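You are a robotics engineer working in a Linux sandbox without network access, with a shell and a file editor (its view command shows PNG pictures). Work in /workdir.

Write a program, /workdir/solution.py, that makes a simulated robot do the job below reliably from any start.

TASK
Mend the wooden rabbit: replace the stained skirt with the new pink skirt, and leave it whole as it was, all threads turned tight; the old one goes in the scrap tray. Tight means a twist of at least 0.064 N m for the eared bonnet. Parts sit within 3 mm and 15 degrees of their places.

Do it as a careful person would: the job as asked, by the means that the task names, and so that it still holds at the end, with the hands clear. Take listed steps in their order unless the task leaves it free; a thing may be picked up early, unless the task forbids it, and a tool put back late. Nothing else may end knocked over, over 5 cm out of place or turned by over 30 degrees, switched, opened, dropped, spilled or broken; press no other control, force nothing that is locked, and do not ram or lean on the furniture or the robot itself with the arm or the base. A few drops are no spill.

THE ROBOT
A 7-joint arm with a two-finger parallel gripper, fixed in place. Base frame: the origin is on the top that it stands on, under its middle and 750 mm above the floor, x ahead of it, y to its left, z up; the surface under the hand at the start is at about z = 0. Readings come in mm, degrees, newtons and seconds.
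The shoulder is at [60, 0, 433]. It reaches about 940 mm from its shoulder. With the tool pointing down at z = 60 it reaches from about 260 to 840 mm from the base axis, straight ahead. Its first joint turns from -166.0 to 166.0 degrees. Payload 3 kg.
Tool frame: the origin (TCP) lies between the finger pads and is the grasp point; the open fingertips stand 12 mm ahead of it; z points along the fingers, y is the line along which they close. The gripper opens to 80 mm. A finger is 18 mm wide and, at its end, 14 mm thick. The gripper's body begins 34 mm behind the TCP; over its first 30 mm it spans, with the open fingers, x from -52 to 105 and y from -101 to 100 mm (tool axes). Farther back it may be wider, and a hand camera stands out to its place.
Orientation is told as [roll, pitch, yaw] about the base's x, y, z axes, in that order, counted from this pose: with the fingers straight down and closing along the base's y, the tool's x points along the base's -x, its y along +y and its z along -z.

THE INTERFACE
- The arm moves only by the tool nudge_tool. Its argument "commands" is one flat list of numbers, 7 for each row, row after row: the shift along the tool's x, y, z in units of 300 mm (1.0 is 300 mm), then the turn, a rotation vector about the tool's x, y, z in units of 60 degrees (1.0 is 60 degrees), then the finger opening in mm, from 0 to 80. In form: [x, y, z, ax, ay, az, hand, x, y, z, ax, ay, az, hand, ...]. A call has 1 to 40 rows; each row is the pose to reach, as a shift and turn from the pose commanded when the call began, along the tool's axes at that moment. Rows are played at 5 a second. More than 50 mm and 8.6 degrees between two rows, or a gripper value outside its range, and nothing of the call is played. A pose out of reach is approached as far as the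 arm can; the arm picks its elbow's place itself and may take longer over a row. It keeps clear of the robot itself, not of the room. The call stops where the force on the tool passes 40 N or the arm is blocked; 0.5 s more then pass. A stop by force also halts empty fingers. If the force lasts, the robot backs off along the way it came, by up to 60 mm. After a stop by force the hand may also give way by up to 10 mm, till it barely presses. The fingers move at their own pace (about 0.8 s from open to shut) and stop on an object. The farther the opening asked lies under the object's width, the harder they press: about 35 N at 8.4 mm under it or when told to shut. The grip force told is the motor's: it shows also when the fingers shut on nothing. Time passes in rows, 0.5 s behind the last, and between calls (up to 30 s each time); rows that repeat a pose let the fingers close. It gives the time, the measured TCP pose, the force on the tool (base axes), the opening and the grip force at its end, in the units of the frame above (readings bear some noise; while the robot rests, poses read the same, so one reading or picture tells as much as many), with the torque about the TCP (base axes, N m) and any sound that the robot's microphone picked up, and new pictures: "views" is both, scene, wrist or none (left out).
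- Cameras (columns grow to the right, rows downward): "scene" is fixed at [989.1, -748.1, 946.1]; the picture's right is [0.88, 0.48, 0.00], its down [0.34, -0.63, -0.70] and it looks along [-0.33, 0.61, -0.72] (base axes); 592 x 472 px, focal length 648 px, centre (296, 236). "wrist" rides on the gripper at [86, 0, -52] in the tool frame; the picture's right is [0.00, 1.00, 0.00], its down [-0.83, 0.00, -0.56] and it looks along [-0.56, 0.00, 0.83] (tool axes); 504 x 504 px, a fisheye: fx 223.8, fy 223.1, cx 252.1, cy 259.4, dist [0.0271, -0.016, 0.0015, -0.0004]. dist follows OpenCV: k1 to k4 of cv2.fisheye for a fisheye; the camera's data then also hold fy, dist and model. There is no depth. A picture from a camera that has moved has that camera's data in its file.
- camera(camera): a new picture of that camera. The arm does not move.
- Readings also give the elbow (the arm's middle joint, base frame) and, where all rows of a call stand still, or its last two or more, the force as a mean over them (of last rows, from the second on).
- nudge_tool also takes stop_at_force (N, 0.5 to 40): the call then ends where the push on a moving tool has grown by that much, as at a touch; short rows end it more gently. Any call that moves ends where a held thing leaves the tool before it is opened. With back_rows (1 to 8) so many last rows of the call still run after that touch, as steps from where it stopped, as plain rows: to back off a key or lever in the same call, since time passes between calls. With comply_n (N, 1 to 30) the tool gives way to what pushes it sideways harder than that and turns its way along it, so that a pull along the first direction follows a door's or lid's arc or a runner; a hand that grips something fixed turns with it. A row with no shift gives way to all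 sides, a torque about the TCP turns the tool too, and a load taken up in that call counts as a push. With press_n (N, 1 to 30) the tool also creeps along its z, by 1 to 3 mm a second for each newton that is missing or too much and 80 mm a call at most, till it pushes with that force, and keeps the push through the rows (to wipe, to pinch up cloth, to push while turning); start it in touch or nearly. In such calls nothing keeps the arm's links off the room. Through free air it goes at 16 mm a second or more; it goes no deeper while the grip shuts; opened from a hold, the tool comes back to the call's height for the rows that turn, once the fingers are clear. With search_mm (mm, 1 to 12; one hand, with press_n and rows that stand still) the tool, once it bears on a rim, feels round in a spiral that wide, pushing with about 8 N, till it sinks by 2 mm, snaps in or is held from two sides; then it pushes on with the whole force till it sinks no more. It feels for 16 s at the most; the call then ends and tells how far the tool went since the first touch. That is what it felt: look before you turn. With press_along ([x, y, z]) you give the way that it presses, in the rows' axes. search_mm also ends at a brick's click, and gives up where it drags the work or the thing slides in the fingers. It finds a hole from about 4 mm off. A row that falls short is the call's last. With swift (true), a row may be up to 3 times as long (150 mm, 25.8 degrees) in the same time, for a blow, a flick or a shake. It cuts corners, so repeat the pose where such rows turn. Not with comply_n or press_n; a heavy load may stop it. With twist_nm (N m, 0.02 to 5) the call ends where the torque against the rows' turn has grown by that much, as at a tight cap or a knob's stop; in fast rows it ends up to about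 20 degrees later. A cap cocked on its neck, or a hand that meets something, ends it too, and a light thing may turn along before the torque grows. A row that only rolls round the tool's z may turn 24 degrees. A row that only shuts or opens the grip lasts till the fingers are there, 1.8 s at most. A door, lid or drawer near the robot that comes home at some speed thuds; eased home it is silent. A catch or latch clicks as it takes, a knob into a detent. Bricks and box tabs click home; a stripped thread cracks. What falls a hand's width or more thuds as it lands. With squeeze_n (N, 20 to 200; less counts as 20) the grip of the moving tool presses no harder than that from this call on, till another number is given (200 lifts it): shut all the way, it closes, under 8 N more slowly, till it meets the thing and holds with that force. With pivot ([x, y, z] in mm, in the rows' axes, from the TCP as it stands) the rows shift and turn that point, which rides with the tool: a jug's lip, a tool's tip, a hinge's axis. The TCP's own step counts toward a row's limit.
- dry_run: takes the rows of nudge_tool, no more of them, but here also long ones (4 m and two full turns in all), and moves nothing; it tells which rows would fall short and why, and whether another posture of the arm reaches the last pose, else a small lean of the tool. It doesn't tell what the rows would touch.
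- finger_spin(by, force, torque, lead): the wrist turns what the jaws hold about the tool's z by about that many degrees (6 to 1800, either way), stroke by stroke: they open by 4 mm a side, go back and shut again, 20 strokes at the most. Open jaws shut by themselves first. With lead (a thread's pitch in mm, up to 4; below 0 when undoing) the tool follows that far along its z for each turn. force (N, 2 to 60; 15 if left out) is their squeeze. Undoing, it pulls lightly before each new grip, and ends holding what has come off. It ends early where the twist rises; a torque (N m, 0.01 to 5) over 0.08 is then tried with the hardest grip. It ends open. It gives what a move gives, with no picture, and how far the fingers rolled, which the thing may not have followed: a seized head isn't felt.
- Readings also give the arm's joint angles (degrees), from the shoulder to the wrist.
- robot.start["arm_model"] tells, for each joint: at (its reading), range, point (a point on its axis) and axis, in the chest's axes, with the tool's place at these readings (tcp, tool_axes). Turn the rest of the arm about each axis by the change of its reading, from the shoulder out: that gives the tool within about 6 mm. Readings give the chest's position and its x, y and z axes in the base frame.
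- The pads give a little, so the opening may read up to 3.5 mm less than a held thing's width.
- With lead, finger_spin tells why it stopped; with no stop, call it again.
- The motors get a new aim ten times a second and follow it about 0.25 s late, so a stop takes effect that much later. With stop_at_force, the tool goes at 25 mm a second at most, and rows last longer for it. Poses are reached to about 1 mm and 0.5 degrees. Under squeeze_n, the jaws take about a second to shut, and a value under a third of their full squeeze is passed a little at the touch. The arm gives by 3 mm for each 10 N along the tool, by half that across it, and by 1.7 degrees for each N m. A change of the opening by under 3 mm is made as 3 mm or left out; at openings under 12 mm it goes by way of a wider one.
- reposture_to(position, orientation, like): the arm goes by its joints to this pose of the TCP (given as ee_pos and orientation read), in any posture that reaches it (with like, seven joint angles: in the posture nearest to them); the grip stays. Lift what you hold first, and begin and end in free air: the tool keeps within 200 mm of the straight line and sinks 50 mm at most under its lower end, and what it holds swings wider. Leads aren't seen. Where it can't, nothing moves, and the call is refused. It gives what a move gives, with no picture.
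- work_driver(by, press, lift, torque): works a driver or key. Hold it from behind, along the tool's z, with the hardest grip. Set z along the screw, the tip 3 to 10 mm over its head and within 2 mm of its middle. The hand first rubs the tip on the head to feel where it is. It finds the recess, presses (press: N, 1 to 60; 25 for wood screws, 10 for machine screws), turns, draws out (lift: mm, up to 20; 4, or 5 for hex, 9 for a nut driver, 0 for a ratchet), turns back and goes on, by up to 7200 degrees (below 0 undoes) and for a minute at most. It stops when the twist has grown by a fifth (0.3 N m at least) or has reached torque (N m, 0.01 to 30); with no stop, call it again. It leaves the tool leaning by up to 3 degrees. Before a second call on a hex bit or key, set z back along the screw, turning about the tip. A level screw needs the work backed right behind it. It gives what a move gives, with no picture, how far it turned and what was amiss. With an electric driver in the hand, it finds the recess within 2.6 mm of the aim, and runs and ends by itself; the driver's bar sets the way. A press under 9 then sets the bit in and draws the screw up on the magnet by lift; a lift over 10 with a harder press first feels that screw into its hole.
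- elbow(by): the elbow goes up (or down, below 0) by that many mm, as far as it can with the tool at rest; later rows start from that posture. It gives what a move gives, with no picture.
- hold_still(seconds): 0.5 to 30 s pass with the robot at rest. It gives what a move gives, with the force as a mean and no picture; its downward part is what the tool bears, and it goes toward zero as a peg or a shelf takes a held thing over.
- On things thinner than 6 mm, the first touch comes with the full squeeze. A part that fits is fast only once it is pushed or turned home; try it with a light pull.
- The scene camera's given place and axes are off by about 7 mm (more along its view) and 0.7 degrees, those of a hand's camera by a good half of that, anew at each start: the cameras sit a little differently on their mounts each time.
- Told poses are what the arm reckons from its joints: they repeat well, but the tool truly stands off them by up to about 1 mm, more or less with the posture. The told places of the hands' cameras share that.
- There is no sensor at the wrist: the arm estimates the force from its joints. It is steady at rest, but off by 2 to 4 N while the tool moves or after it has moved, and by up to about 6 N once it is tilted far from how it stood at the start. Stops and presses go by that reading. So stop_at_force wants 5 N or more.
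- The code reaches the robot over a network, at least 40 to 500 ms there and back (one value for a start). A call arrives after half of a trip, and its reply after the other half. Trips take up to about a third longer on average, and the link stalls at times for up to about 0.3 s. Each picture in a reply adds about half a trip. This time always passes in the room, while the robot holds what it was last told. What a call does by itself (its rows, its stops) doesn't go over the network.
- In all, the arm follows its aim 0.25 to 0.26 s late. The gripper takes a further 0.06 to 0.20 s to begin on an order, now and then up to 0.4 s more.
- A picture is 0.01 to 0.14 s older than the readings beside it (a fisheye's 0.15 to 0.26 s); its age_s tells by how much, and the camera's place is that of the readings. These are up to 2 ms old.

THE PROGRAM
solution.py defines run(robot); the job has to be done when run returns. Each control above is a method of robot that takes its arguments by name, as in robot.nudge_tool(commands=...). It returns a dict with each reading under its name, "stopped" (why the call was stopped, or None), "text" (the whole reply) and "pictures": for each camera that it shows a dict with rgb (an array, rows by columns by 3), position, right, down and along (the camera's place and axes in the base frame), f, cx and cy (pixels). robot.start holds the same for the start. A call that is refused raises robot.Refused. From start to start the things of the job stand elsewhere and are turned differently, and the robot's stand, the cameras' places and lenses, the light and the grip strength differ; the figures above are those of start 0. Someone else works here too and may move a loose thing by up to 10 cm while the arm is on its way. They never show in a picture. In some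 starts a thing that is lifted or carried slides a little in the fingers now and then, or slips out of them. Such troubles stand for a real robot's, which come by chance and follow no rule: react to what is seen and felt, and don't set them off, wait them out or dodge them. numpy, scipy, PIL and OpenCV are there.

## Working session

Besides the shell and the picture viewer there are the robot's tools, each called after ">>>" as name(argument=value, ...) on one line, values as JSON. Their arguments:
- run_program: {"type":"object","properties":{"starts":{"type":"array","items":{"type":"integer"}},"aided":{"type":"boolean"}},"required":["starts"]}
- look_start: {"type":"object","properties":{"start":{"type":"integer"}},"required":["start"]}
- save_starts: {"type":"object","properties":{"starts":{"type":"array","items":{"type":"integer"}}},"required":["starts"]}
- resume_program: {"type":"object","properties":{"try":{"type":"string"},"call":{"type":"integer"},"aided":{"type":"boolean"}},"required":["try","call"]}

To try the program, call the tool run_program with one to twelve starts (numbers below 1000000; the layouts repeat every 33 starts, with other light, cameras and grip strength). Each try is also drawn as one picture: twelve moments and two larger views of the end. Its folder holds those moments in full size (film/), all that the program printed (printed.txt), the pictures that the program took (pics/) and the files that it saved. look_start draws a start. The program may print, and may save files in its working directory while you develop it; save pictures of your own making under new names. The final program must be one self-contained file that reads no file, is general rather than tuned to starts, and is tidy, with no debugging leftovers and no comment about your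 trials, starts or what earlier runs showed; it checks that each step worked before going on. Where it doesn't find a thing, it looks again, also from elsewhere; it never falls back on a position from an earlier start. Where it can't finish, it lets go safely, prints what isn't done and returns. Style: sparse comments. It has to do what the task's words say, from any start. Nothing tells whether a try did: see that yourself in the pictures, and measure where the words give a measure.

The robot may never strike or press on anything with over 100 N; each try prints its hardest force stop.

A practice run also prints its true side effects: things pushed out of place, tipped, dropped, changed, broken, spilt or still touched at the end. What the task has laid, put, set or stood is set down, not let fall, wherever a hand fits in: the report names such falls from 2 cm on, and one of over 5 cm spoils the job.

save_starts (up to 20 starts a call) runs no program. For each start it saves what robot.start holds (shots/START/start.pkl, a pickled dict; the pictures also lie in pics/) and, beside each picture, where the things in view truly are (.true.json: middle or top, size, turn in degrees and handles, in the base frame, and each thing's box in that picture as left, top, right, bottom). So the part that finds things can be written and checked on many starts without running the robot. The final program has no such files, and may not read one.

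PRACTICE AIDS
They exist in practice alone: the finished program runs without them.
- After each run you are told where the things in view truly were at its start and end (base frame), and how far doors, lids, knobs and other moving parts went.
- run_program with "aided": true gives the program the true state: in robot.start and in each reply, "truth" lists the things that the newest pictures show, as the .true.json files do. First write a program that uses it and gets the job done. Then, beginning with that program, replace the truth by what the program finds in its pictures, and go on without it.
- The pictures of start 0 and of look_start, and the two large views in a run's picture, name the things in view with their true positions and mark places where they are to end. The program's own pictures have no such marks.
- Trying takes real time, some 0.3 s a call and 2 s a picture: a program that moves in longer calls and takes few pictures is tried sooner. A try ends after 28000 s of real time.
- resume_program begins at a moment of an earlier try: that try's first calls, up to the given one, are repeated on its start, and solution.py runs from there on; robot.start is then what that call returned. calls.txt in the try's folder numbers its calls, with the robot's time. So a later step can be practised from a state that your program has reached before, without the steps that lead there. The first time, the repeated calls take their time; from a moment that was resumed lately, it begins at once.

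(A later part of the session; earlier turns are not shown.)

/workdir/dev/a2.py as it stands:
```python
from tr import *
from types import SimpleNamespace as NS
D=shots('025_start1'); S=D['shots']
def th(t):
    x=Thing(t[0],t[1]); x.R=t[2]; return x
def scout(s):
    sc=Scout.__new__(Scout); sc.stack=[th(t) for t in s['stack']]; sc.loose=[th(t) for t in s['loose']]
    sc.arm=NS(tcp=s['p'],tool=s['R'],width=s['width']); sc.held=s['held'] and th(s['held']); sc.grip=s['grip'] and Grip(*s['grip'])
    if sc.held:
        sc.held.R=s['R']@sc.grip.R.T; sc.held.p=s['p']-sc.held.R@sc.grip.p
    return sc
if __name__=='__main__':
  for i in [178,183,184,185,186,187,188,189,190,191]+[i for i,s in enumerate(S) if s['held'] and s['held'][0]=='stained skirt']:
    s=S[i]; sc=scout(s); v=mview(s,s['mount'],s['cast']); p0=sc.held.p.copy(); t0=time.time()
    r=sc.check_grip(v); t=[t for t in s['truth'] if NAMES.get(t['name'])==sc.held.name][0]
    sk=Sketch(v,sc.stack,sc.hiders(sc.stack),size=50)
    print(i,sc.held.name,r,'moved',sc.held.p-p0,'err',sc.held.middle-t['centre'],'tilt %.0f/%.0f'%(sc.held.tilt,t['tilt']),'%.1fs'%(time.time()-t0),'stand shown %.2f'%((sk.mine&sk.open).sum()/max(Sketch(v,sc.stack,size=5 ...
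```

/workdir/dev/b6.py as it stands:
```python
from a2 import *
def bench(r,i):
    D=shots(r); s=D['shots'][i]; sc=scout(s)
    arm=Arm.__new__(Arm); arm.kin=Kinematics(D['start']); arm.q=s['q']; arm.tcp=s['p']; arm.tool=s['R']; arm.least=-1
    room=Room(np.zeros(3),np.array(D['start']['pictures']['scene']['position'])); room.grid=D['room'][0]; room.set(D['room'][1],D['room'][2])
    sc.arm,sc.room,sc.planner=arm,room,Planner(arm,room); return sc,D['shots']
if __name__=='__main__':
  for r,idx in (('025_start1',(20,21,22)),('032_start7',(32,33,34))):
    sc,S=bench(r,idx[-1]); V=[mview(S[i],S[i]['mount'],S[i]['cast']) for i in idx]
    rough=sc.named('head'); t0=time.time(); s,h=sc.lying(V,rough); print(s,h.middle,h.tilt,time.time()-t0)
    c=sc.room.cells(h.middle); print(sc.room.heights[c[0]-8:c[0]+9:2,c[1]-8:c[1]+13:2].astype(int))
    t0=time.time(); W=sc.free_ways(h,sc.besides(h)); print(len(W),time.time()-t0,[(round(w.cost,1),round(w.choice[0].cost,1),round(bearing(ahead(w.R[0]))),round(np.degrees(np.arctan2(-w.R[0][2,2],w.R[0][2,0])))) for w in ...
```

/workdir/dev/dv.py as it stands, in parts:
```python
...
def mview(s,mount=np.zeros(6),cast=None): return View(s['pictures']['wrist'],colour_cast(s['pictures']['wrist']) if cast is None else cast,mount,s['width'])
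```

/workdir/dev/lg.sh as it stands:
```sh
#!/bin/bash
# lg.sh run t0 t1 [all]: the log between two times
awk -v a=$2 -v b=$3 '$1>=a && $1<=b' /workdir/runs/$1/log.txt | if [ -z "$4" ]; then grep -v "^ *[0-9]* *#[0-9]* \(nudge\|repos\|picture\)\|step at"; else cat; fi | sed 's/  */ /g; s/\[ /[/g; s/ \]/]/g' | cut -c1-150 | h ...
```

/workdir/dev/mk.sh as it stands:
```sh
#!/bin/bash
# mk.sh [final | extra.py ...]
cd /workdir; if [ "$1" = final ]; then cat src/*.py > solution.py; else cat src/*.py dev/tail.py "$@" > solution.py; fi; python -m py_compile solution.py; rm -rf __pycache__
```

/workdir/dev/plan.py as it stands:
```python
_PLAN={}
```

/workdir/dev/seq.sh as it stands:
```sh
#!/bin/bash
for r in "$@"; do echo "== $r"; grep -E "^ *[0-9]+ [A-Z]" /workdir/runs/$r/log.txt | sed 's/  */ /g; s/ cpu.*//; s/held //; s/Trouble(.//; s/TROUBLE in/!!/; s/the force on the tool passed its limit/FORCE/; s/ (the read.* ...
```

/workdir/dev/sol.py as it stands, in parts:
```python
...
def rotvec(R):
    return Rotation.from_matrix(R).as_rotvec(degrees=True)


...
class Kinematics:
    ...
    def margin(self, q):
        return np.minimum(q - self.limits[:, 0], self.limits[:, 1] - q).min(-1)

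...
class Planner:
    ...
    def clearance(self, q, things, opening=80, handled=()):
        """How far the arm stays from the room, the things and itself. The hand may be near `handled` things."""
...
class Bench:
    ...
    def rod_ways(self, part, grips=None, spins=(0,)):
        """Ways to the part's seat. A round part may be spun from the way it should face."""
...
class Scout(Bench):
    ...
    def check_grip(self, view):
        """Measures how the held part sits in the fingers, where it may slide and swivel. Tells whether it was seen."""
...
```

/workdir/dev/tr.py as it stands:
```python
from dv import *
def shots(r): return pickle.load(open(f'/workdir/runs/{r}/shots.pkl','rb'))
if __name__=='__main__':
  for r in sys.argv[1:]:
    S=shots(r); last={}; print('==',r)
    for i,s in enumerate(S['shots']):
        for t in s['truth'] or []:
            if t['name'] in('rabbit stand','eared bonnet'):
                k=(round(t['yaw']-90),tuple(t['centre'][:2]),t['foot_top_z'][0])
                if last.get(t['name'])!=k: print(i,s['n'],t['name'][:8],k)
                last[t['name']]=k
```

```bash
cd /workdir; cat src/00_head.py | sed -n 1,62p; cat src/17_fit.py
```

```text
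"""Mend the wooden rabbit: take it apart, swap the stained skirt for the pink one, rebuild it."""
import copy
from contextlib import suppress
from dataclasses import dataclass, replace
from itertools import product

import cv2
import numpy as np
from scipy import ndimage
from scipy.spatial.transform import Rotation

UP = np.array([0.0, 0.0, 1.0])
DOWN = np.diag([-1.0, 1.0, -1.0])
CAMERA, FINGERTIP = np.array([86.0, 0, -52]), np.array([-9.0, 0, 12])
CAMERA_AXES = np.array([[0, 1, 0], [-0.828, 0, -0.561], [-0.561, 0, 0.828]])
# The robot's own stand: a slab (middle, half sizes) on a round foot, and a mast (place, radius).
SLAB, FOOT, MAST = (np.array([-30, 45, 85]), np.array([171, 176, 16])), 125, (np.array([-170, 172]), 45)


class Trouble(Exception):
    """A step that did not work out."""


def unit(v):
    return v / np.maximum(np.linalg.norm(v, axis=-1, keepdims=True), 1e-9)


def wrap(angle, period=360):
    return (angle + period / 2) % period - period / 2


def ray(heading):
    h = np.radians(heading)
    return np.stack([np.cos(h), np.sin(h), 0 * h], -1)


def bearing(v):
    return np.degrees(np.arctan2(v[1], v[0]))


def at(p, z):
    return np.array([p[0], p[1], z], float)


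def turn(rotvec):
    return Rotation.from_rotvec(rotvec, degrees=True).as_matrix()


def rotvec(R):
    return Rotation.from_matrix(R).as_rotvec(degrees=True)


def under_slab(points, margin):
    return (np.abs(points - SLAB[0]) < SLAB[1] + margin)[..., :2].all(-1)


def aim(heading, dip):
    """Tool axes for fingers that point along a heading, dip degrees below level, camera on top."""
    u, d = ray(heading), np.radians(dip)
    z = u * np.cos(d) - UP * np.sin(d)
    x = u * np.sin(d) + UP * np.cos(d)
    return np.stack([x, np.cross(z, x), z], -1)


# ---------------------------------------------------------------- matching shapes to pictures

MOUNT_PLAY = np.array([4, 4, 4, 0.5, 0.5, 0.5])


def hit(solid, origin, rays):
    """How far each ray goes to a solid x² + y² <= a + bz + cz², low <= z <= high."""
    _, centre, axes, (a, b, c), (low, high) = solid
    inverse = np.linalg.inv(axes)
    (ox, oy, oz), (dx, dy, dz) = inverse @ (origin - centre), inverse @ rays.T
    A, B = dx * dx + dy * dy - c * dz * dz, ox * dx + oy * dy - (c * oz + b / 2) * dz
    C = ox * ox + oy * oy - a - b * oz - c * oz * oz
    with np.errstate(invalid="ignore", divide="ignore"):
        side, cap = (-B - np.sqrt(B * B - A * C)) / A, (np.where(dz < 0, high, low) - oz) / dz
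        z = oz + side * dz
        depth = np.where((A * cap + 2 * B) * cap + C <= 0, cap, np.where((z >= low) & (z <= high), side, np.inf))
    return np.where(depth > 0, depth, np.inf)


class Sketch:
    """How the things should look in a view; `others` and the robot's slab only hide them."""

    def __init__(self, view, things, others=(), size=170):
        corners = view.project(np.vstack([thing.cage() for thing in things]))
        low, high = np.maximum(corners.min(0) - 5, 0), np.minimum(corners.max(0) + 5, view.rgb.shape[1::-1])
        high = np.maximum(high, low + 5)
        self.step = np.sqrt(np.prod(high - low)) / size
        self.pixels = np.stack(np.meshgrid(*(np.arange(a, b, self.step) for a, b in zip(low, high))), -1)
        self.view, self.rays, self.middle = view, view.rays(self.pixels), things[0].middle
        self.depth = np.full(self.rays.shape[:2], np.inf)
        self.colour, self.owner = np.full((2, *self.depth.shape), -1)
        for i, thing in enumerate([*things, *others]):
            sight = thing.middle - view.origin
            near = self.rays @ sight > np.sqrt(max(sight @ sight - thing.reach ** 2, 0))
            if near.any():
                origin, rays = (view.origin - thing.p) @ thing.R, self.rays[near] @ thing.R
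                depths = np.array([hit(solid, origin, rays) for solid in thing.shape])
                front = depths.min(0) < self.depth[near]
                near[near] = front
                self.depth[near], self.owner[near] = depths.min(0)[front], i
                self.colour[near] = np.array([solid[0] for solid in thing.shape])[depths.argmin(0)[front]]
            if thing is things[-1]:
                self.whole = (self.owner >= 0).sum()
        faces = (SLAB[0] + np.outer((-1, 1), SLAB[1]) - view.origin) / (self.rays[..., None, :] + 1e-9)
        enter, leave = faces.min(-2).max(-1), faces.max(-2).min(-1)
        slab = (enter > 0) & (enter < np.minimum(leave, self.depth))
        self.depth[slab], self.owner[slab], self.colour[slab] = enter[slab], len(things), -1
        self.open = lookup(view.open, self.pixels) > 0.99
        self.mine = (self.owner >= 0) & (self.owner < len(things))

    def patches(self):
        """Sample points for each colour of the things, and for the table round them."""
        reach = np.linalg.norm(self.middle - self.view.origin) / self.view.focal[0] * self.step
        rim = (self.owner < 0) & (ndimage.distance_transform_edt(~self.mine) * reach < 9)
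        depth = np.where(rim, self.view.origin[2] / np.maximum(-self.rays[..., 2], 0.1), self.depth)
        for colour in TONES:
            patch = rim if colour == TABLE else self.mine & (self.colour == colour)
            if patch.sum() > 4:
                points = self.view.origin + self.rays[patch] * depth[patch][:, None]
                yield colour, np.sqrt(len(points)), points[::len(points) // 70 + 1]

    def outline(self):
        """Points where a colour ends: their places, outward normals in the picture, and owners."""
        found, cross = [], cv2.getStructuringElement(cv2.MORPH_CROSS, (3, 3))
        for colour in np.unique(self.colour[self.mine]):
            patch = (self.colour == colour) & self.mine
            beside = cv2.erode(np.where(self.colour == colour, 1e6, np.minimum(self.depth, 1e5)), cross)
            edge = patch & (beside < 1e6) & (beside > self.depth - 1.5) & self.open
            slope = np.gradient(cv2.GaussianBlur(patch.astype(np.float32), (0, 0), 1.5))
            normal = -unit(np.stack(slope[::-1], -1)[edge])
            pixels = self.pixels[edge] + normal * np.abs(normal).max(1, keepdims=True) * self.step / 2
            places = self.view.origin + self.view.rays(pixels) * self.depth[edge][:, None]
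            found.append((places, normal, self.owner[edge]))
        return [np.concatenate(column) for column in zip(*found)] or [np.zeros((0, 3)), np.zeros((0, 2)), np.zeros(0, int)]


def nearest_edges(view, pixels, normals, window):
    """For each pixel, how far along its normal the picture has an edge, and how clear that is."""
    steps = np.arange(-window - 1, window + 1.01, 0.5)
    lines = pixels[:, None] + steps[:, None] * normals[:, None]
    profile = sum(lookup(view.contrast, lines + s * normals[:, None, ::-1] * (1, -1), cv2.INTER_CUBIC) for s in (-1, 0, 1)) / 3
    slope = np.linalg.norm(profile[:, 2:] - profile[:, :-2], axis=-1)
    before, middle, after = slope[:, :-2], slope[:, 1:-1], slope[:, 2:]
    peaks = middle * (middle >= before) * (middle > after)
    best = np.arange(len(pixels)), (peaks * np.exp(-(steps[2:-2] / window) ** 2)).argmax(1)
    fine = (after[best] - before[best]) / np.maximum(4 * (2 * middle[best] - before[best] - after[best]), 1e-6)
    return steps[2:-2][best[1]] + np.clip(fine, -0.25, 0.25), np.clip(peaks[best] / 12 - 0.2, 0, 1)


def fit(views, groups, play, others=(), mount=None, windows=(5, 3, 2), frame=np.eye(3)):
    """Moves each group of things, as one body, until its outline lies on the edges in the views.

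    `play` is how freely a group may shift and turn along the frame's axes. A given camera mount is corrected too.
    Tells for each group which share of its outline was found."""
    things = [thing for group in groups for thing in group]
    member = np.repeat(np.arange(len(groups)), [len(group) for group in groups])
    spread = np.r_[np.tile(play, len(groups)), MOUNT_PLAY * (mount is not None)].reshape(-1, 6)
    free, total = spread > 0, np.zeros_like(spread)
    for window in windows:
        pivots = np.array([group[0].middle for group in groups])
        marks = []
        for view in views:
            for i, group in enumerate(groups):
                places, normals, _ = Sketch(view, group, [*others, *(t for t, k in zip(things, member) if k != i)]).outline()
                if len(places):
                    pixels = view.project(places)
                    offsets, weights = nearest_edges(view, pixels, normals, window)
                    marks.append((view, i, places - pivots[i], normals, (pixels * normals).sum(1) + offsets, weights))
        if not marks:
            return np.zeros(len(groups))

        def misses(x):
            change = np.zeros_like(spread)
            change[free] = x * spread[free]
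            change[:-1] = (change[:-1].reshape(-1, 3) @ frame.T).reshape(-1, 6)
            return change, [
                (view.project(arms @ turn(change[i, 3:]).T + pivots[i] + change[i, :3], change[-1]) * normals).sum(1) - goal
                for view, i, arms, normals, goal, _ in marks]

        weights = np.concatenate([mark[-1] for mark in marks])
        x = np.zeros(free.sum())
        errors = np.concatenate(misses(x)[1])
        J = np.stack([np.concatenate(misses(0.01 * e)[1]) - errors for e in np.eye(len(x))], 1) / 0.01
        for scale in np.array([1, 0.5, 0.25, 0.2, 0.2]) * window:
            Jw = J.T * weights / (1 + ((errors + J @ x) / scale) ** 2) ** 2 / 4
            x = -np.linalg.solve(Jw @ J + np.eye(len(x)), Jw @ errors + total[free])
        total[free] += x
        change, errors = misses(x)
        for thing, i in zip(things, member):
            thing.shift(change[i, :3], turn(change[i, 3:]), pivots[i])
        if mount is not None:
            mount += change[-1]
            for view in views:
                view.remount(mount)
    hits = [[(np.abs(e) < 1) & (mark[-1] > 0.2) for e, mark in zip(errors, marks) if mark[1] == i] for i in range(len(groups))]
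    return np.array([np.concatenate(h).mean() if h else 0 for h in hits])


def resemblance(views, group, others=(), shifts=np.zeros((1, 3)), rim=True, bulk=0):
    """How well the colours in the views agree with the group, for each shift of it; 0 to 1.

    With `bulk`, any colour but the table's counts that much for the group."""
    score, seen, full = np.zeros(len(shifts)), np.zeros(len(shifts)), 1e-6
    for view in views:
        patches = [patch for patch in Sketch(view, group, others, size=55).patches() if rim or patch[0] != TABLE]
        for colour, weight, points in patches:
            image = view.likeness(colour)
            if bulk and colour != TABLE:
                image = (1 - bulk) * image + bulk * (1 - view.likeness(TABLE))
            values, visible = view.sample(image, points + shifts[:, None])
            weight = weight / sum(patch[1] for patch in patches)
            score += weight * (values * visible).mean(1)
            seen += weight * visible.mean(1)
            full += weight
    return score / np.maximum(seen, 0.5 * min(full, 1) + 1e-6)


def square(half, step):
    side = np.arange(-half, half + step / 2, step)
    return np.stack(np.meshgrid(side, side, [0.0], indexing="ij"), -1)[:, :, 0]


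def sightings(views, thing, colour, centre, reach, count):
    """The places where the table shows most of one of the thing's colours."""
    grid = square(reach, 5) + at(centre, min(thing.height / 3, 15) if thing.name != "stand" else 5)
    values, seen = np.moveaxis([view.sample(view.likeness(colour), grid) for view in views], 1, 0)
    share = (values * seen).sum(0) / np.maximum(seen.sum(0), 0.6 * len(views))
    share = ndimage.gaussian_filter(share, thing.radius / 12) - 0.5 * ndimage.gaussian_filter(share, thing.radius / 4)
    peaks = (share == ndimage.maximum_filter(share, 9)) & (share > 0.02) & ~under_slab(grid, -15)
    return [at(p, thing.p[2]) for p in grid[peaks][np.argsort(-share[peaks])[:count]]]


def search(views, group, centre, reach, others=(), count=6):
    """Moves an upright group to where it is most like the views; tells how like."""
    lead = group[0]

    def trial(p, spin, half, step):
        moved = [thing.copy().shift(at(p - lead.p, 0), turn(spin * UP), lead.p) for thing in group]
        shifts = square(half, step).reshape(-1, 3)
        scores = resemblance(views, moved, others, shifts)
        return scores.max(), tuple(moved[0].p + shifts[scores.argmax()]), spin

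    spins = range(0, 180, 15) if lead.name == "tray" else [0] if lead.name in ROUND else range(0, 360, 20)
    rough = range(0, 180, 45) if lead.name == "tray" else [0]
    trials = [trial(p, spin, 24, 4) for p in sightings(views, lead, lead.colours[0], centre, reach, count) for spin in rough]
    if not trials:
        return 0
    score, p, spin = max(trial(np.array(max(trials)[1]), spin, 12, 2) for spin in spins)
    by, pivot = at(p - lead.p, 0), lead.p
    for thing in group:
        thing.shift(by, turn(spin * UP), pivot)
    return score


def attitudes(part, tilts, step):
    """Axes for a part that leans by one of the tilts, in every direction and with every side down."""
    for tilt in tilts:
        level = tilt in (0, 180)
        rolls = [0] if level or part.name in ROUND else range(0, 360, 180 if part.name == "bonnet" else step)
        headings = [0] if level and part.name in ROUND else range(0, 360, step // (1 + (len(rolls) < 3)))
        for heading, roll in product(headings, rolls):
            yield Rotation.from_euler("ZYZ", (heading, tilt, roll), degrees=True).as_matrix()


def likest(views, part, places, axes, others, half, step):
    """The part resting near each of the places with each of the axes; the one most like the views first."""
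    shifts, trials = square(half, step).reshape(-1, 3), []
    for place, R in product(places, axes):
        trial = part.resting(place, R)
        scores = resemblance(views, [trial], others, shifts, bulk=0.5)
        trials.append((scores.max(), trial.shift(shifts[scores.argmax()])))
    return [trial for _, trial in sorted(trials, key=lambda pair: -pair[0])]


def head_attitudes(views, middle, count=5):
    """Axes for a head at this middle, with scores, by where its dark bore and eyes and its muzzle show."""
    axes = Rotation.random(30000, random_state=0).as_matrix()
    scores = np.zeros(len(axes))
    for view in views:
        light, scale = view.tone[..., 2], view.focal[0] / np.linalg.norm(middle - view.origin)
        dark = np.clip((cv2.GaussianBlur(light, (0, 0), 6 * scale) - cv2.GaussianBlur(light, (0, 0), 1.5 * scale)) / 0.4, 0, 1)
        for mark in np.array([(0, 0, -20), (0, 0, 20), (19.5, 10, 8), (19.5, -10, 8)]):
            points = middle + axes @ mark
            values, seen = view.sample(dark, points[None])
            front = (unit(points - middle) * unit(view.origin - points)).sum(1)
            scores += seen[0] * np.clip(4 * front - 1.2, 0, 1) * (values[0] - 0.3)
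        grey = np.maximum(view.likeness(GREY), view.likeness(WHITE)) - view.likeness(TABLE)
        for mark in np.array([(27, 4, -4), (27, -4, -4), (26, 0, -8), (27, 0, 0)]):
            values, seen = view.sample(grey, (middle + axes @ mark)[None])
            scores += 0.2 * seen[0] * values[0] * (np.linalg.norm(np.cross(axes @ mark, unit(middle - view.origin)), axis=1) > 24)
    for _ in range(count):
        best = scores.argmax()
        yield scores[best], axes[best]
        scores[(axes * axes[best]).sum((1, 2)) > 2.6] = -np.inf
```

```bash
cd /workdir; N=30 dev/lg.sh 041_start15 853 890 all | grep picture | cut -c1-100; cat dev/pic.py; cat dev/map.py | head -60
```

```text
 854 #403 picture 61
 863 #407 picture 62
 879 #413 picture 63
 884 #416 picture 64
 888 #419 picture 65
from map import *
def pic(r,i,px=504): return cv2.resize(shots(r)['shots'][i]['pictures']['wrist']['rgb'][...,::-1],(px,px))
if __name__=='__main__':
    ims=[]
    for a in sys.argv[1:]:
        r,i=a.split(':')[:2]; r=r.replace('s','_start'); S=shots(r)['shots']
        ims.append(draw(r,int(i),px=504,q=S[int(i)]['q']) if a.endswith(':m') else pic(r,int(i)))
    while len(ims)>3 and len(ims)%3: ims.append(0*ims[0])
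    out(np.vstack([np.hstack(ims[i:i+3]) for i in range(0,len(ims),3)]),'m')
from b6 import *
def draw(r,i,px=560,q=None,half=450):
    sc,S=bench(r,i); room=sc.room; c=room.grid[100,100]
    H=room.heights; im=np.zeros(H.shape+(3,),np.uint8); im[:]=(60,60,60); im[room.inland>0]=(90,140,190)
    im[H>0]=np.clip(np.dstack([H*0+40,H*0+40,100+H*0.6])[H>0],0,255)
    k=px/H.shape[0]; im=cv2.resize(im,(px,px),interpolation=cv2.INTER_NEAREST)
    P=lambda p:(int(((p[1]-room.grid[0,0,1])/5+.5)*k),int(((p[0]-room.grid[0,0,0])/5+.5)*k))
    for t in sc.things:
        cv2.circle(im,P(t.middle),int(t.radius/5*k),(255,255,255),1); cv2.putText(im,t.name[:4],P(t.middle),0,0.35,(255,255,0),1)
    for t in S[i]['truth'] or []:
        if 'centre' in t: cv2.circle(im,P(t['centre']),2,(0,255,0),-1)
    cv2.circle(im,P((0,0)),int(125/5*k),(200,200,200),1)
    if q is not None:
        C,R=sc.arm.kin.spheres(np.array([q],float),76)
        for c,rad in zip(C[0],R):
            if c[2]-rad<130: cv2.circle(im,P(c),int(rad/5*k),(0,255,255),1)
    return im[::-1,::-1].copy()
if __name__=='__main__':
    out(np.hstack([draw('034_start8',55,q=[40,34,-34,139,70,58,0])]),'m')
```

```bash
cd /workdir; dev/mk.sh dev/plan.py; cd dev; python pic.py 041s15:61 041s15:62 041s15:63 041s15:64 041s15:65 041s15:62:m
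```

```text
(no output)
```

View /workdir/view/m.png

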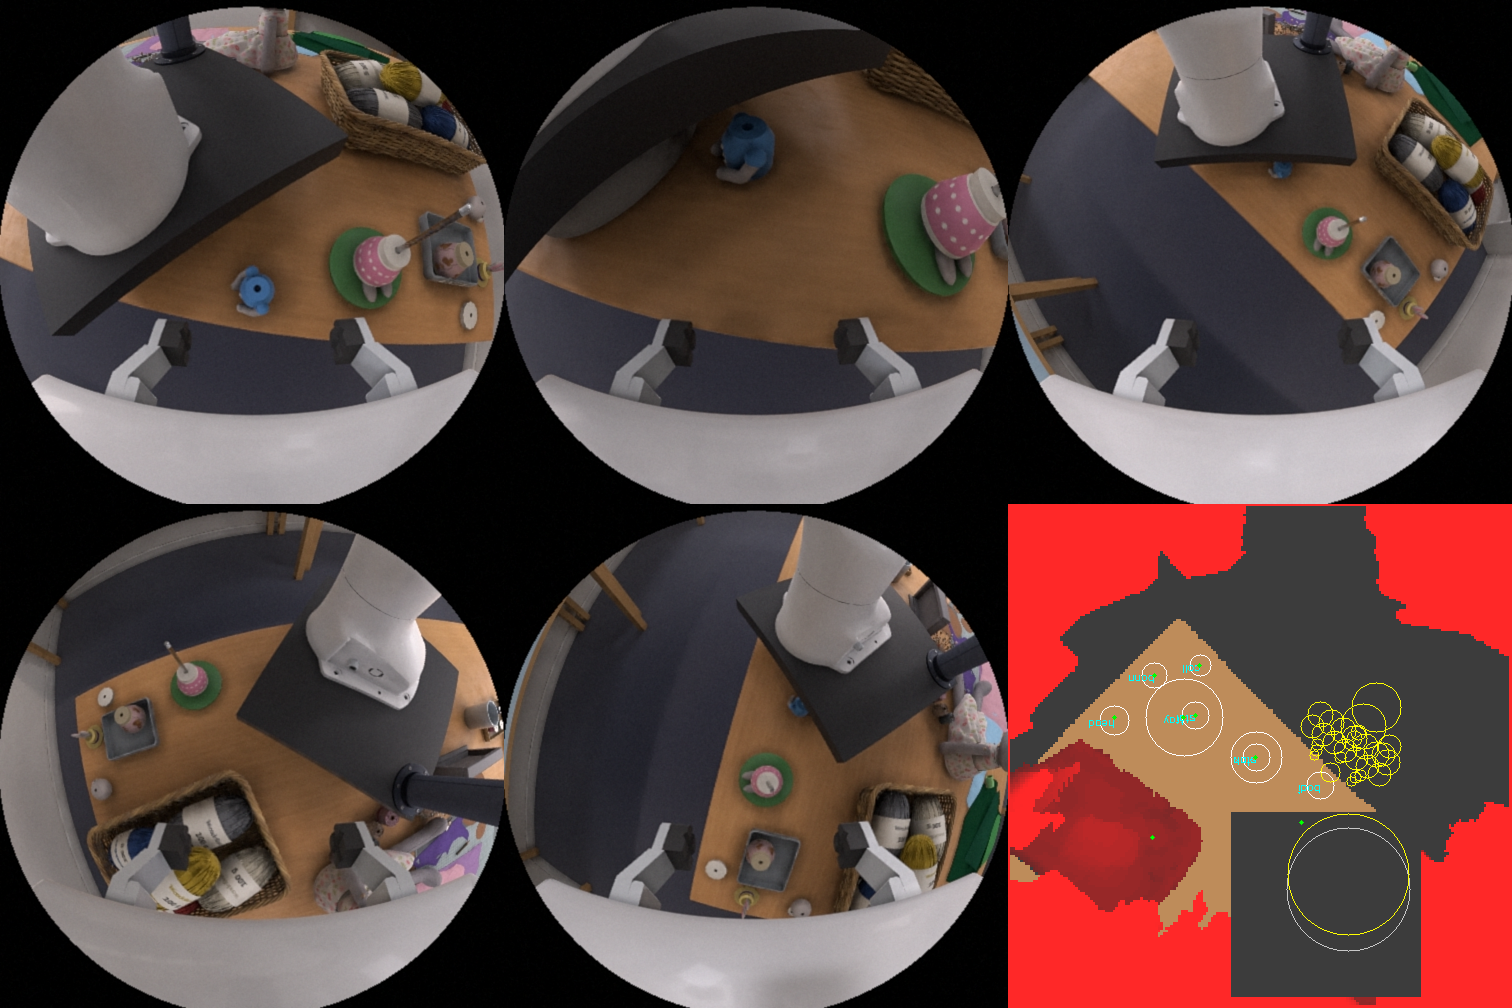

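```bash
cd /workdir; N=1600 dev/seq.sh 041_start96; N=40 dev/lg.sh 041_start96 850 1060 | cut -c1-140; cat dev/b6.py | head -40
```

```text
== 041_start96
 0 SURVEY; 57 TAKE_OFF bonnet; 161 PARK bonnet; 213 INSPECT; 231 TAKE_OFF head; 266 PARK head; 308 TAKE_OFF collar; 336 PARK collar; 362 TAKE_OFF bodice; 390 PARK bodice; 425 TAKE_OFF old; 458 SCRAP old; 492 FETCH pink; 519 PARK pink; 572 FETCH pink; 596 PUT_ON pink; 637 FETCH bodice; 658 PUT_ON bodice; 704 FETCH collar; 726 PUT_ON collar; 757 FETCH head; 779 PUT_ON head; 837 INSPECT; 855 FETCH bonnet; 881 PUT_ON bonnet; 882 PARK bonnet; 914 FIND bonnet; 949 FETCH bonnet; 978 PUT_ON bonnet; 979 PARK bonnet; 1011 FIND bonnet; 1046 FETCH bonnet; 1077 PUT_ON bonnet; 1078 PARK bonnet; 1098 FIND bonnet; 1135 FETCH bonnet; 1166 PUT_ON bonnet; 1167 PARK bonnet; 1188 FIND bonnet; 1224 FETCH bonnet; 1253 PUT_ON bonnet; 1254 PARK bonnet; 1275 FIND bonnet; 1310 FETCH bonnet; 1341 PUT_ON bonnet; 1342 PARK bonnet; 1363 FIND bonnet; 1398 FETCH bonnet; 1429 PUT_ON bonnet; 1430 PARK bonnet; 1450 FIND bonnet; 1486 FETCH bonnet; 1517 PUT_ON bonnet; 1648 INSPECT; 1668 TIGHTEN; 1703 INSPECT; 1723 END;

 851 went way 6 of 612 cost -4.7 heading -120 dip 60 dq [1 0 -1 0 0 0 0]
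 854 went way 325 of 612 cost -7.0 heading 180 dip 60 dq [0 0 0 0 0 0 0]
 855 locate 1.36 1s stand at [299 -75 0] err [0.7 1. 0.] f -100 df -1 tilt 0/0
 855 seated 1.41 1s stand at [299 -75 1] err [0.5 0.8 0.9] f -100 df -1 tilt 0/0
 855 seated 1.35 1s bodice at [299 -75 73] err [-0. 0.1 0.5] f -100 df -0 tilt 0/0
 855 seated 1.37 1s head at [299 -75 121] err [0.3 0.4 0.7] f -101 df -0 tilt 0/0
 855 FETCH bonnet cpu 85
 863 went way 0 of 5 cost 11.9 heading -60 dip 90 dq [-1 0 1 0 -2 0 1]
 865 locate 1.48 0s bonnet at [598 86 0] err [-0.1 0.7 0.] f 30 df 0 tilt 0/0
 870 locate 1.52 0s bonnet at [598 85 0] err [0. 0.5 0.] f 30 df -0 tilt 0/0
 881 PUT_ON held bonnet cpu 86
 882 check_grip 1.62 0s bonnet at [598 86 111] err [0.6 -0.7 0.4] f 30 df -0 tilt 1/0
 882 PARK held bonnet cpu 86
 884 check_grip 1.62 0s bonnet at [598 86 111] err [0.7 -0.8 0.4] f 30 df 0 tilt 2/0
 898 went way 0 of 837 cost 14.1 heading 169 dip 89 dq [-3 0 2 0 -2 -1 1]
 900 check_grip 1.62 0s bonnet at [407 -14 111] err [0. 0.3 0.9] f -101 df 1 tilt 0/1
 914 FIND bonnet cpu 88
 916 went way 115 of 630 cost -3.5 heading -150 dip 60 dq [2 0 -2 0 0 0 0]
 921 went way 67 of 630 cost -5.9 heading 90 dip 55 dq [-1 0 1 0 -1 0 1]
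 923 went way 155 of 630 cost -5.3 heading 150 dip 55 dq [-1 0 1 0 0 0 0]
 924 locate 1.40 0s stand at [299 -75 0] err [0.7 1.1 0.] f -100 df -1 tilt 0/0
 924 seated 0.00 1s bonnet at [299 -75 163] err [-107.3 -61.9 163.] f -100 df -159 tilt 0/0
 932 went way 70 of 657 cost -3.7 heading 150 dip 60 dq [-1 0 0 0 0 0 0]
 937 went way 301 of 657 cost -5.8 heading 60 dip 90 dq [1 0 -1 0 1 0 -1]
 944 went way 290 of 657 cost -3.9 heading -60 dip 90 dq [1 0 -1 0 2 -1 -1]
 948 went way 223 of 657 cost -4.3 heading 0 dip 90 dq [2 -2 -2 0 2 -2 -1]
 949 lying 1.57 5s bonnet at [406 -13 0] err [-0.2 0.2 0.] f -100 df -1 tilt 0/0
 949 FETCH bonnet cpu 100
 959 went way 0 of 24 cost 13.0 heading 169 dip 90 dq [-2 0 2 0 -1 -1 1]
 962 locate 1.57 0s bonnet at [406 -13 0] err [0.1 0.2 0.] f -100 df -0 tilt 0/0
 967 locate 1.54 0s bonnet at [406 -13 0] err [0.1 -0.1 0.] f -100 df -0 tilt 0/0
 978 PUT_ON held bonnet cpu 101
 979 check_grip 1.62 0s bonnet at [406 -14 111] err [-0.1 0.4 -0.] f -100 df -1 tilt 1/0
 979 PARK held bonnet cpu 101
 980 check_grip 1.62 0s bonnet at [407 -14 111] err [-0.2 0.4 0.] f -100 df -0 tilt 1/0
 996 went way 0 of 821 cost 12.6 heading 30 dip 89 dq [-1 0 1 0 0 -1 0]
 997 check_grip 1.73 0s bonnet at [408 -14 111] err [0.2 0.4 0.1] f -240 df -1 tilt 0/1
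 1011 FIND bonnet cpu 103
 1014 went way 26 of 615 cost -3.4 heading 90 dip 55 dq [2 0 -2 0 0 0 0]
 1018 went way 467 of 615 cost -6.4 heading -90 dip 55 dq [7 0 -7 0 0 0 0]
from a2 import *
def bench(r,i):
    D=shots(r); s=D['shots'][i]; sc=scout(s)
    arm=Arm.__new__(Arm); arm.kin=Kinematics(D['start']); arm.q=s['q']; arm.tcp=s['p']; arm.tool=s['R']; arm.least=-1
    room=Room(np.zeros(3),np.array(D['start']['pictures']['scene']['position'])); room.grid=D['room'][0]; room.set(D['room'][1],D['room'][2])
    sc.arm,sc.room,sc.planner=arm,room,Planner(arm,room); return sc,D['shots']
if __name__=='__main__':
  for r,idx in (('025_start1',(20,21,22)),('032_start7',(32,33,34))):
    sc,S=bench(r,idx[-1]); V=[mview(S[i],S[i]['mount'],S[i]['cast']) for i in idx]
    rough=sc.named('head'); t0=time.time(); s,h=sc.lying(V,rough); print(s,h.middle,h.tilt,time.time()-t0)
    c=sc.room.cells(h.middle); print(sc.room.heights[c[0]-8:c[0]+9:2,c[1]-8:c[1]+13:2].astype(int))
    t0=time.time(); W=sc.free_ways(h,sc.besides(h)); print(len(W),time.time()-t0,[(round(w.cost,1),round(w.choice[0].cost,1),round(bearing(ahead(w.R[0]))),round(np.degrees(np.arctan2(-w.R[0][2,2],w.R[0][2,0])))) for w in W[:4]])
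```

```bash
cd /workdir; N=30 dev/lg.sh 041_start96 878 884 all | cut -c1-140;  N=30 dev/lg.sh 041_start96 975 981 all | cut -c1-140; cat dev/a2.py | head -40
```

```text
 879 #493 nudge 9 f7 [597.2, 85.5, 80.0] F [0.3, 2.5, -0.3] Tz -0.03 w 6.0 [4 39 4 124 -8 18 -105] 
 881 #494 nudge 7 [597.9, 86.1, 149.7] F [0.4, 1.6, 0.4] Tz -0.02 w 6.0 [3 28 5 127 -6 25 -106] 
 881 step at call 494
 881 PUT_ON held bonnet cpu 86
 882 #496 picture 73
 882 check_grip 1.62 0s bonnet at [598 86 111] err [0.6 -0.7 0.4] f 30 df -0 tilt 1/0
 882 step at call 496
 882 PARK held bonnet cpu 86
 884 #498 picture 74
 884 check_grip 1.62 0s bonnet at [598 86 111] err [0.7 -0.8 0.4] f 30 df 0 tilt 2/0
 976 #547 nudge 9 f7 [405.6, -13.1, 80.0] F [1.1, 0.1, -1.6] Tz 0.04 w 6.0 [12 28 0 152 69 0 -47] 
 978 #548 nudge 7 [405.6, -13.7, 150.2] F [1.4, 0.1, -0.9] Tz -0.12 w 6.0 [37 13 -29 162 39 10 -20] 
 978 step at call 548
 978 PUT_ON held bonnet cpu 101
 979 #550 picture 85
 979 check_grip 1.62 0s bonnet at [406 -14 111] err [-0.1 0.4 -0.] f -100 df -1 tilt 1/0
 979 step at call 550
 979 PARK held bonnet cpu 101
 980 #552 picture 86
 980 check_grip 1.62 0s bonnet at [407 -14 111] err [-0.2 0.4 0.] f -100 df -0 tilt 1/0
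from tr import *
from types import SimpleNamespace as NS
D=shots('025_start1'); S=D['shots']
def th(t):
    x=Thing(t[0],t[1]); x.R=t[2]; return x
def scout(s):
    sc=Scout.__new__(Scout); sc.stack=[th(t) for t in s['stack']]; sc.loose=[th(t) for t in s['loose']]
    sc.arm=NS(tcp=s['p'],tool=s['R'],width=s['width']); sc.held=s['held'] and th(s['held']); sc.grip=s['grip'] and Grip(*s['grip'])
    if sc.held:
        sc.held.R=s['R']@sc.grip.R.T; sc.held.p=s['p']-sc.held.R@sc.grip.p
    return sc
if __name__=='__main__':
  for i in [178,183,184,185,186,187,188,189,190,191]+[i for i,s in enumerate(S) if s['held'] and s['held'][0]=='stained skirt']:
    s=S[i]; sc=scout(s); v=mview(s,s['mount'],s['cast']); p0=sc.held.p.copy(); t0=time.time()
    r=sc.check_grip(v); t=[t for t in s['truth'] if NAMES.get(t['name'])==sc.held.name][0]
    sk=Sketch(v,sc.stack,sc.hiders(sc.stack),size=50)
    print(i,sc.held.name,r,'moved',sc.held.p-p0,'err',sc.held.middle-t['centre'],'tilt %.0f/%.0f'%(sc.held.tilt,t['tilt']),'%.1fs'%(time.time()-t0),'stand shown %.2f'%((sk.mine&sk.open).sum()/max(Sketch(v,sc.stack,size=50).mine.sum(),1)))
```

```bash
cd /workdir/dev; cat > e1.py <<'E'
from map import *
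np.set_printoptions(precision=1,suppress=True,linewidth=150)
for i in (73,85):
    sc,S=bench('041_start96',i); s=S[i]; b=sc.held
    sc.check_grip(mview(s,s['mount'],s['cast']))
    print('grip',sc.grip.p,rotvec(sc.grip.R))
    for name,grips in (('nominal',None),('measured',[sc.grip])):
        W=sc.rod_ways(b,grips); print(name,len(W))
        for w in W[:6]:
            print('  ',round(w.cost,1),rotvec(w.choice[0].R),w.choice[2],'margin',sc.arm.kin.margin(w.q).round(1),'clear',sc.planner.clearance(w.q,[t for t in sc.loose],50,sc.stack).round(0), w.q[2].round(0))
print(sc.arm.kin.limits)
E
python e1.py 2>&1 | tail -32
```

```text
grip [-0.3  1.2 38.5] [ 126.6 -126.5    1.1]
nominal 16
   8.3 [ 127.3 -127.3    0. ] -30 margin [ 3.1  6.7  8.5  9.2 10.3  7.5  7. ] clear [101.  60.  59.  70.  72.  70.  71.] [ -78.   16.   71.  155.  142.  -24. -141.]
   8.4 [ 127.3 -127.3    0. ] -60 margin [ 3.1  6.5  7.7  9.3 10.3  7.5  7.2] clear [101.  60.  59.  76.  81.  72.  72.] [ -80.   17.   74.  156.  138.  -25. -136.]
   8.4 [ 127.3 -127.3    0. ] -90 margin [ 3.1  6.5  7.4  9.3 10.3  7.5  7.2] clear [101.  60.  59.  63.  81.  63.  59.] [ -81.   18.   75.  156.  137.  -26. -135.]
   10.9 [-127.3 -127.3   -0. ] 0 margin [ 9.3  6.8  9.4  9.3  7.4 10.2 10.3] clear [ 7. 70. 77. 76. 56. 81. 60.] [  39.   14.  -66.  154. -146.  -24.  -47.]
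   10.9 [-127.3 -127.3   -0. ] -30 margin [ 9.3  6.9 10.   9.3  7.4 10.2 10.3] clear [ 7. 70. 79. 76. 68. 81. 70.] [  36.   13.  -62.  154. -150.  -23.  -43.]
   11.0 [-127.3 -127.3   -0. ] -60 margin [ 9.3  6.9 10.2  9.2  7.4 10.2 10.3] clear [ 7. 70. 80. 72. 68. 73. 81.] [  35.   12.  -61.  154. -151.  -23.  -42.]
measured 0
grip [ 0.1  0.1 39.3] [ 127.3 -126.5    1.7]
nominal 15
   8.0 [ 127.3 -127.3    0. ] -30 margin [ 3.1  6.7  8.5  9.2 10.3  7.5  7. ] clear [101.  60.  59.  70.  72.  70.  71.] [ -78.   16.   71.  155.  142.  -24. -140.]
   8.0 [ 127.3 -127.3    0. ] -60 margin [ 3.1  6.5  7.7  9.3 10.3  7.5  7.2] clear [101.  60.  59.  76.  81.  72.  72.] [ -80.   17.   74.  156.  138.  -25. -136.]
   8.0 [ 127.3 -127.3    0. ] -90 margin [ 3.1  6.5  7.4  9.3 10.3  7.5  7.2] clear [101.  60.  59.  63.  81.  63.  59.] [ -81.   18.   75.  156.  137.  -26. -135.]
   11.1 [-127.3 -127.3   -0. ] 30 margin [ 9.3  6.9 10.   9.3 10.3  7.5  7.2] clear [ 7. 70. 79. 76. 81. 72. 72.] [-71.  13.  62. 154. 150. -23.  30.]
   11.1 [-127.3 -127.3   -0. ] 60 margin [ 9.3  6.9 10.2  9.3 10.3  7.5  7.2] clear [ 7. 70. 81. 72. 81. 72. 70.] [-69.  12.  60. 154. 151. -23.  28.]
   11.1 [-127.3 -127.3   -0. ] 90 margin [ 9.3  6.9 10.3  9.3 10.3  7.5  7.2] clear [ 7. 70. 81. 63. 81. 63. 59.] [-68.  12.  59. 153. 152. -23.  27.]
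measured 0
[[-164.  164.]
 [ -99.   99.]
 [-164.  164.]
 [   6.  174.]
 [-164.  164.]
 [ -33.  179.]
 [-209.  119.]]
```

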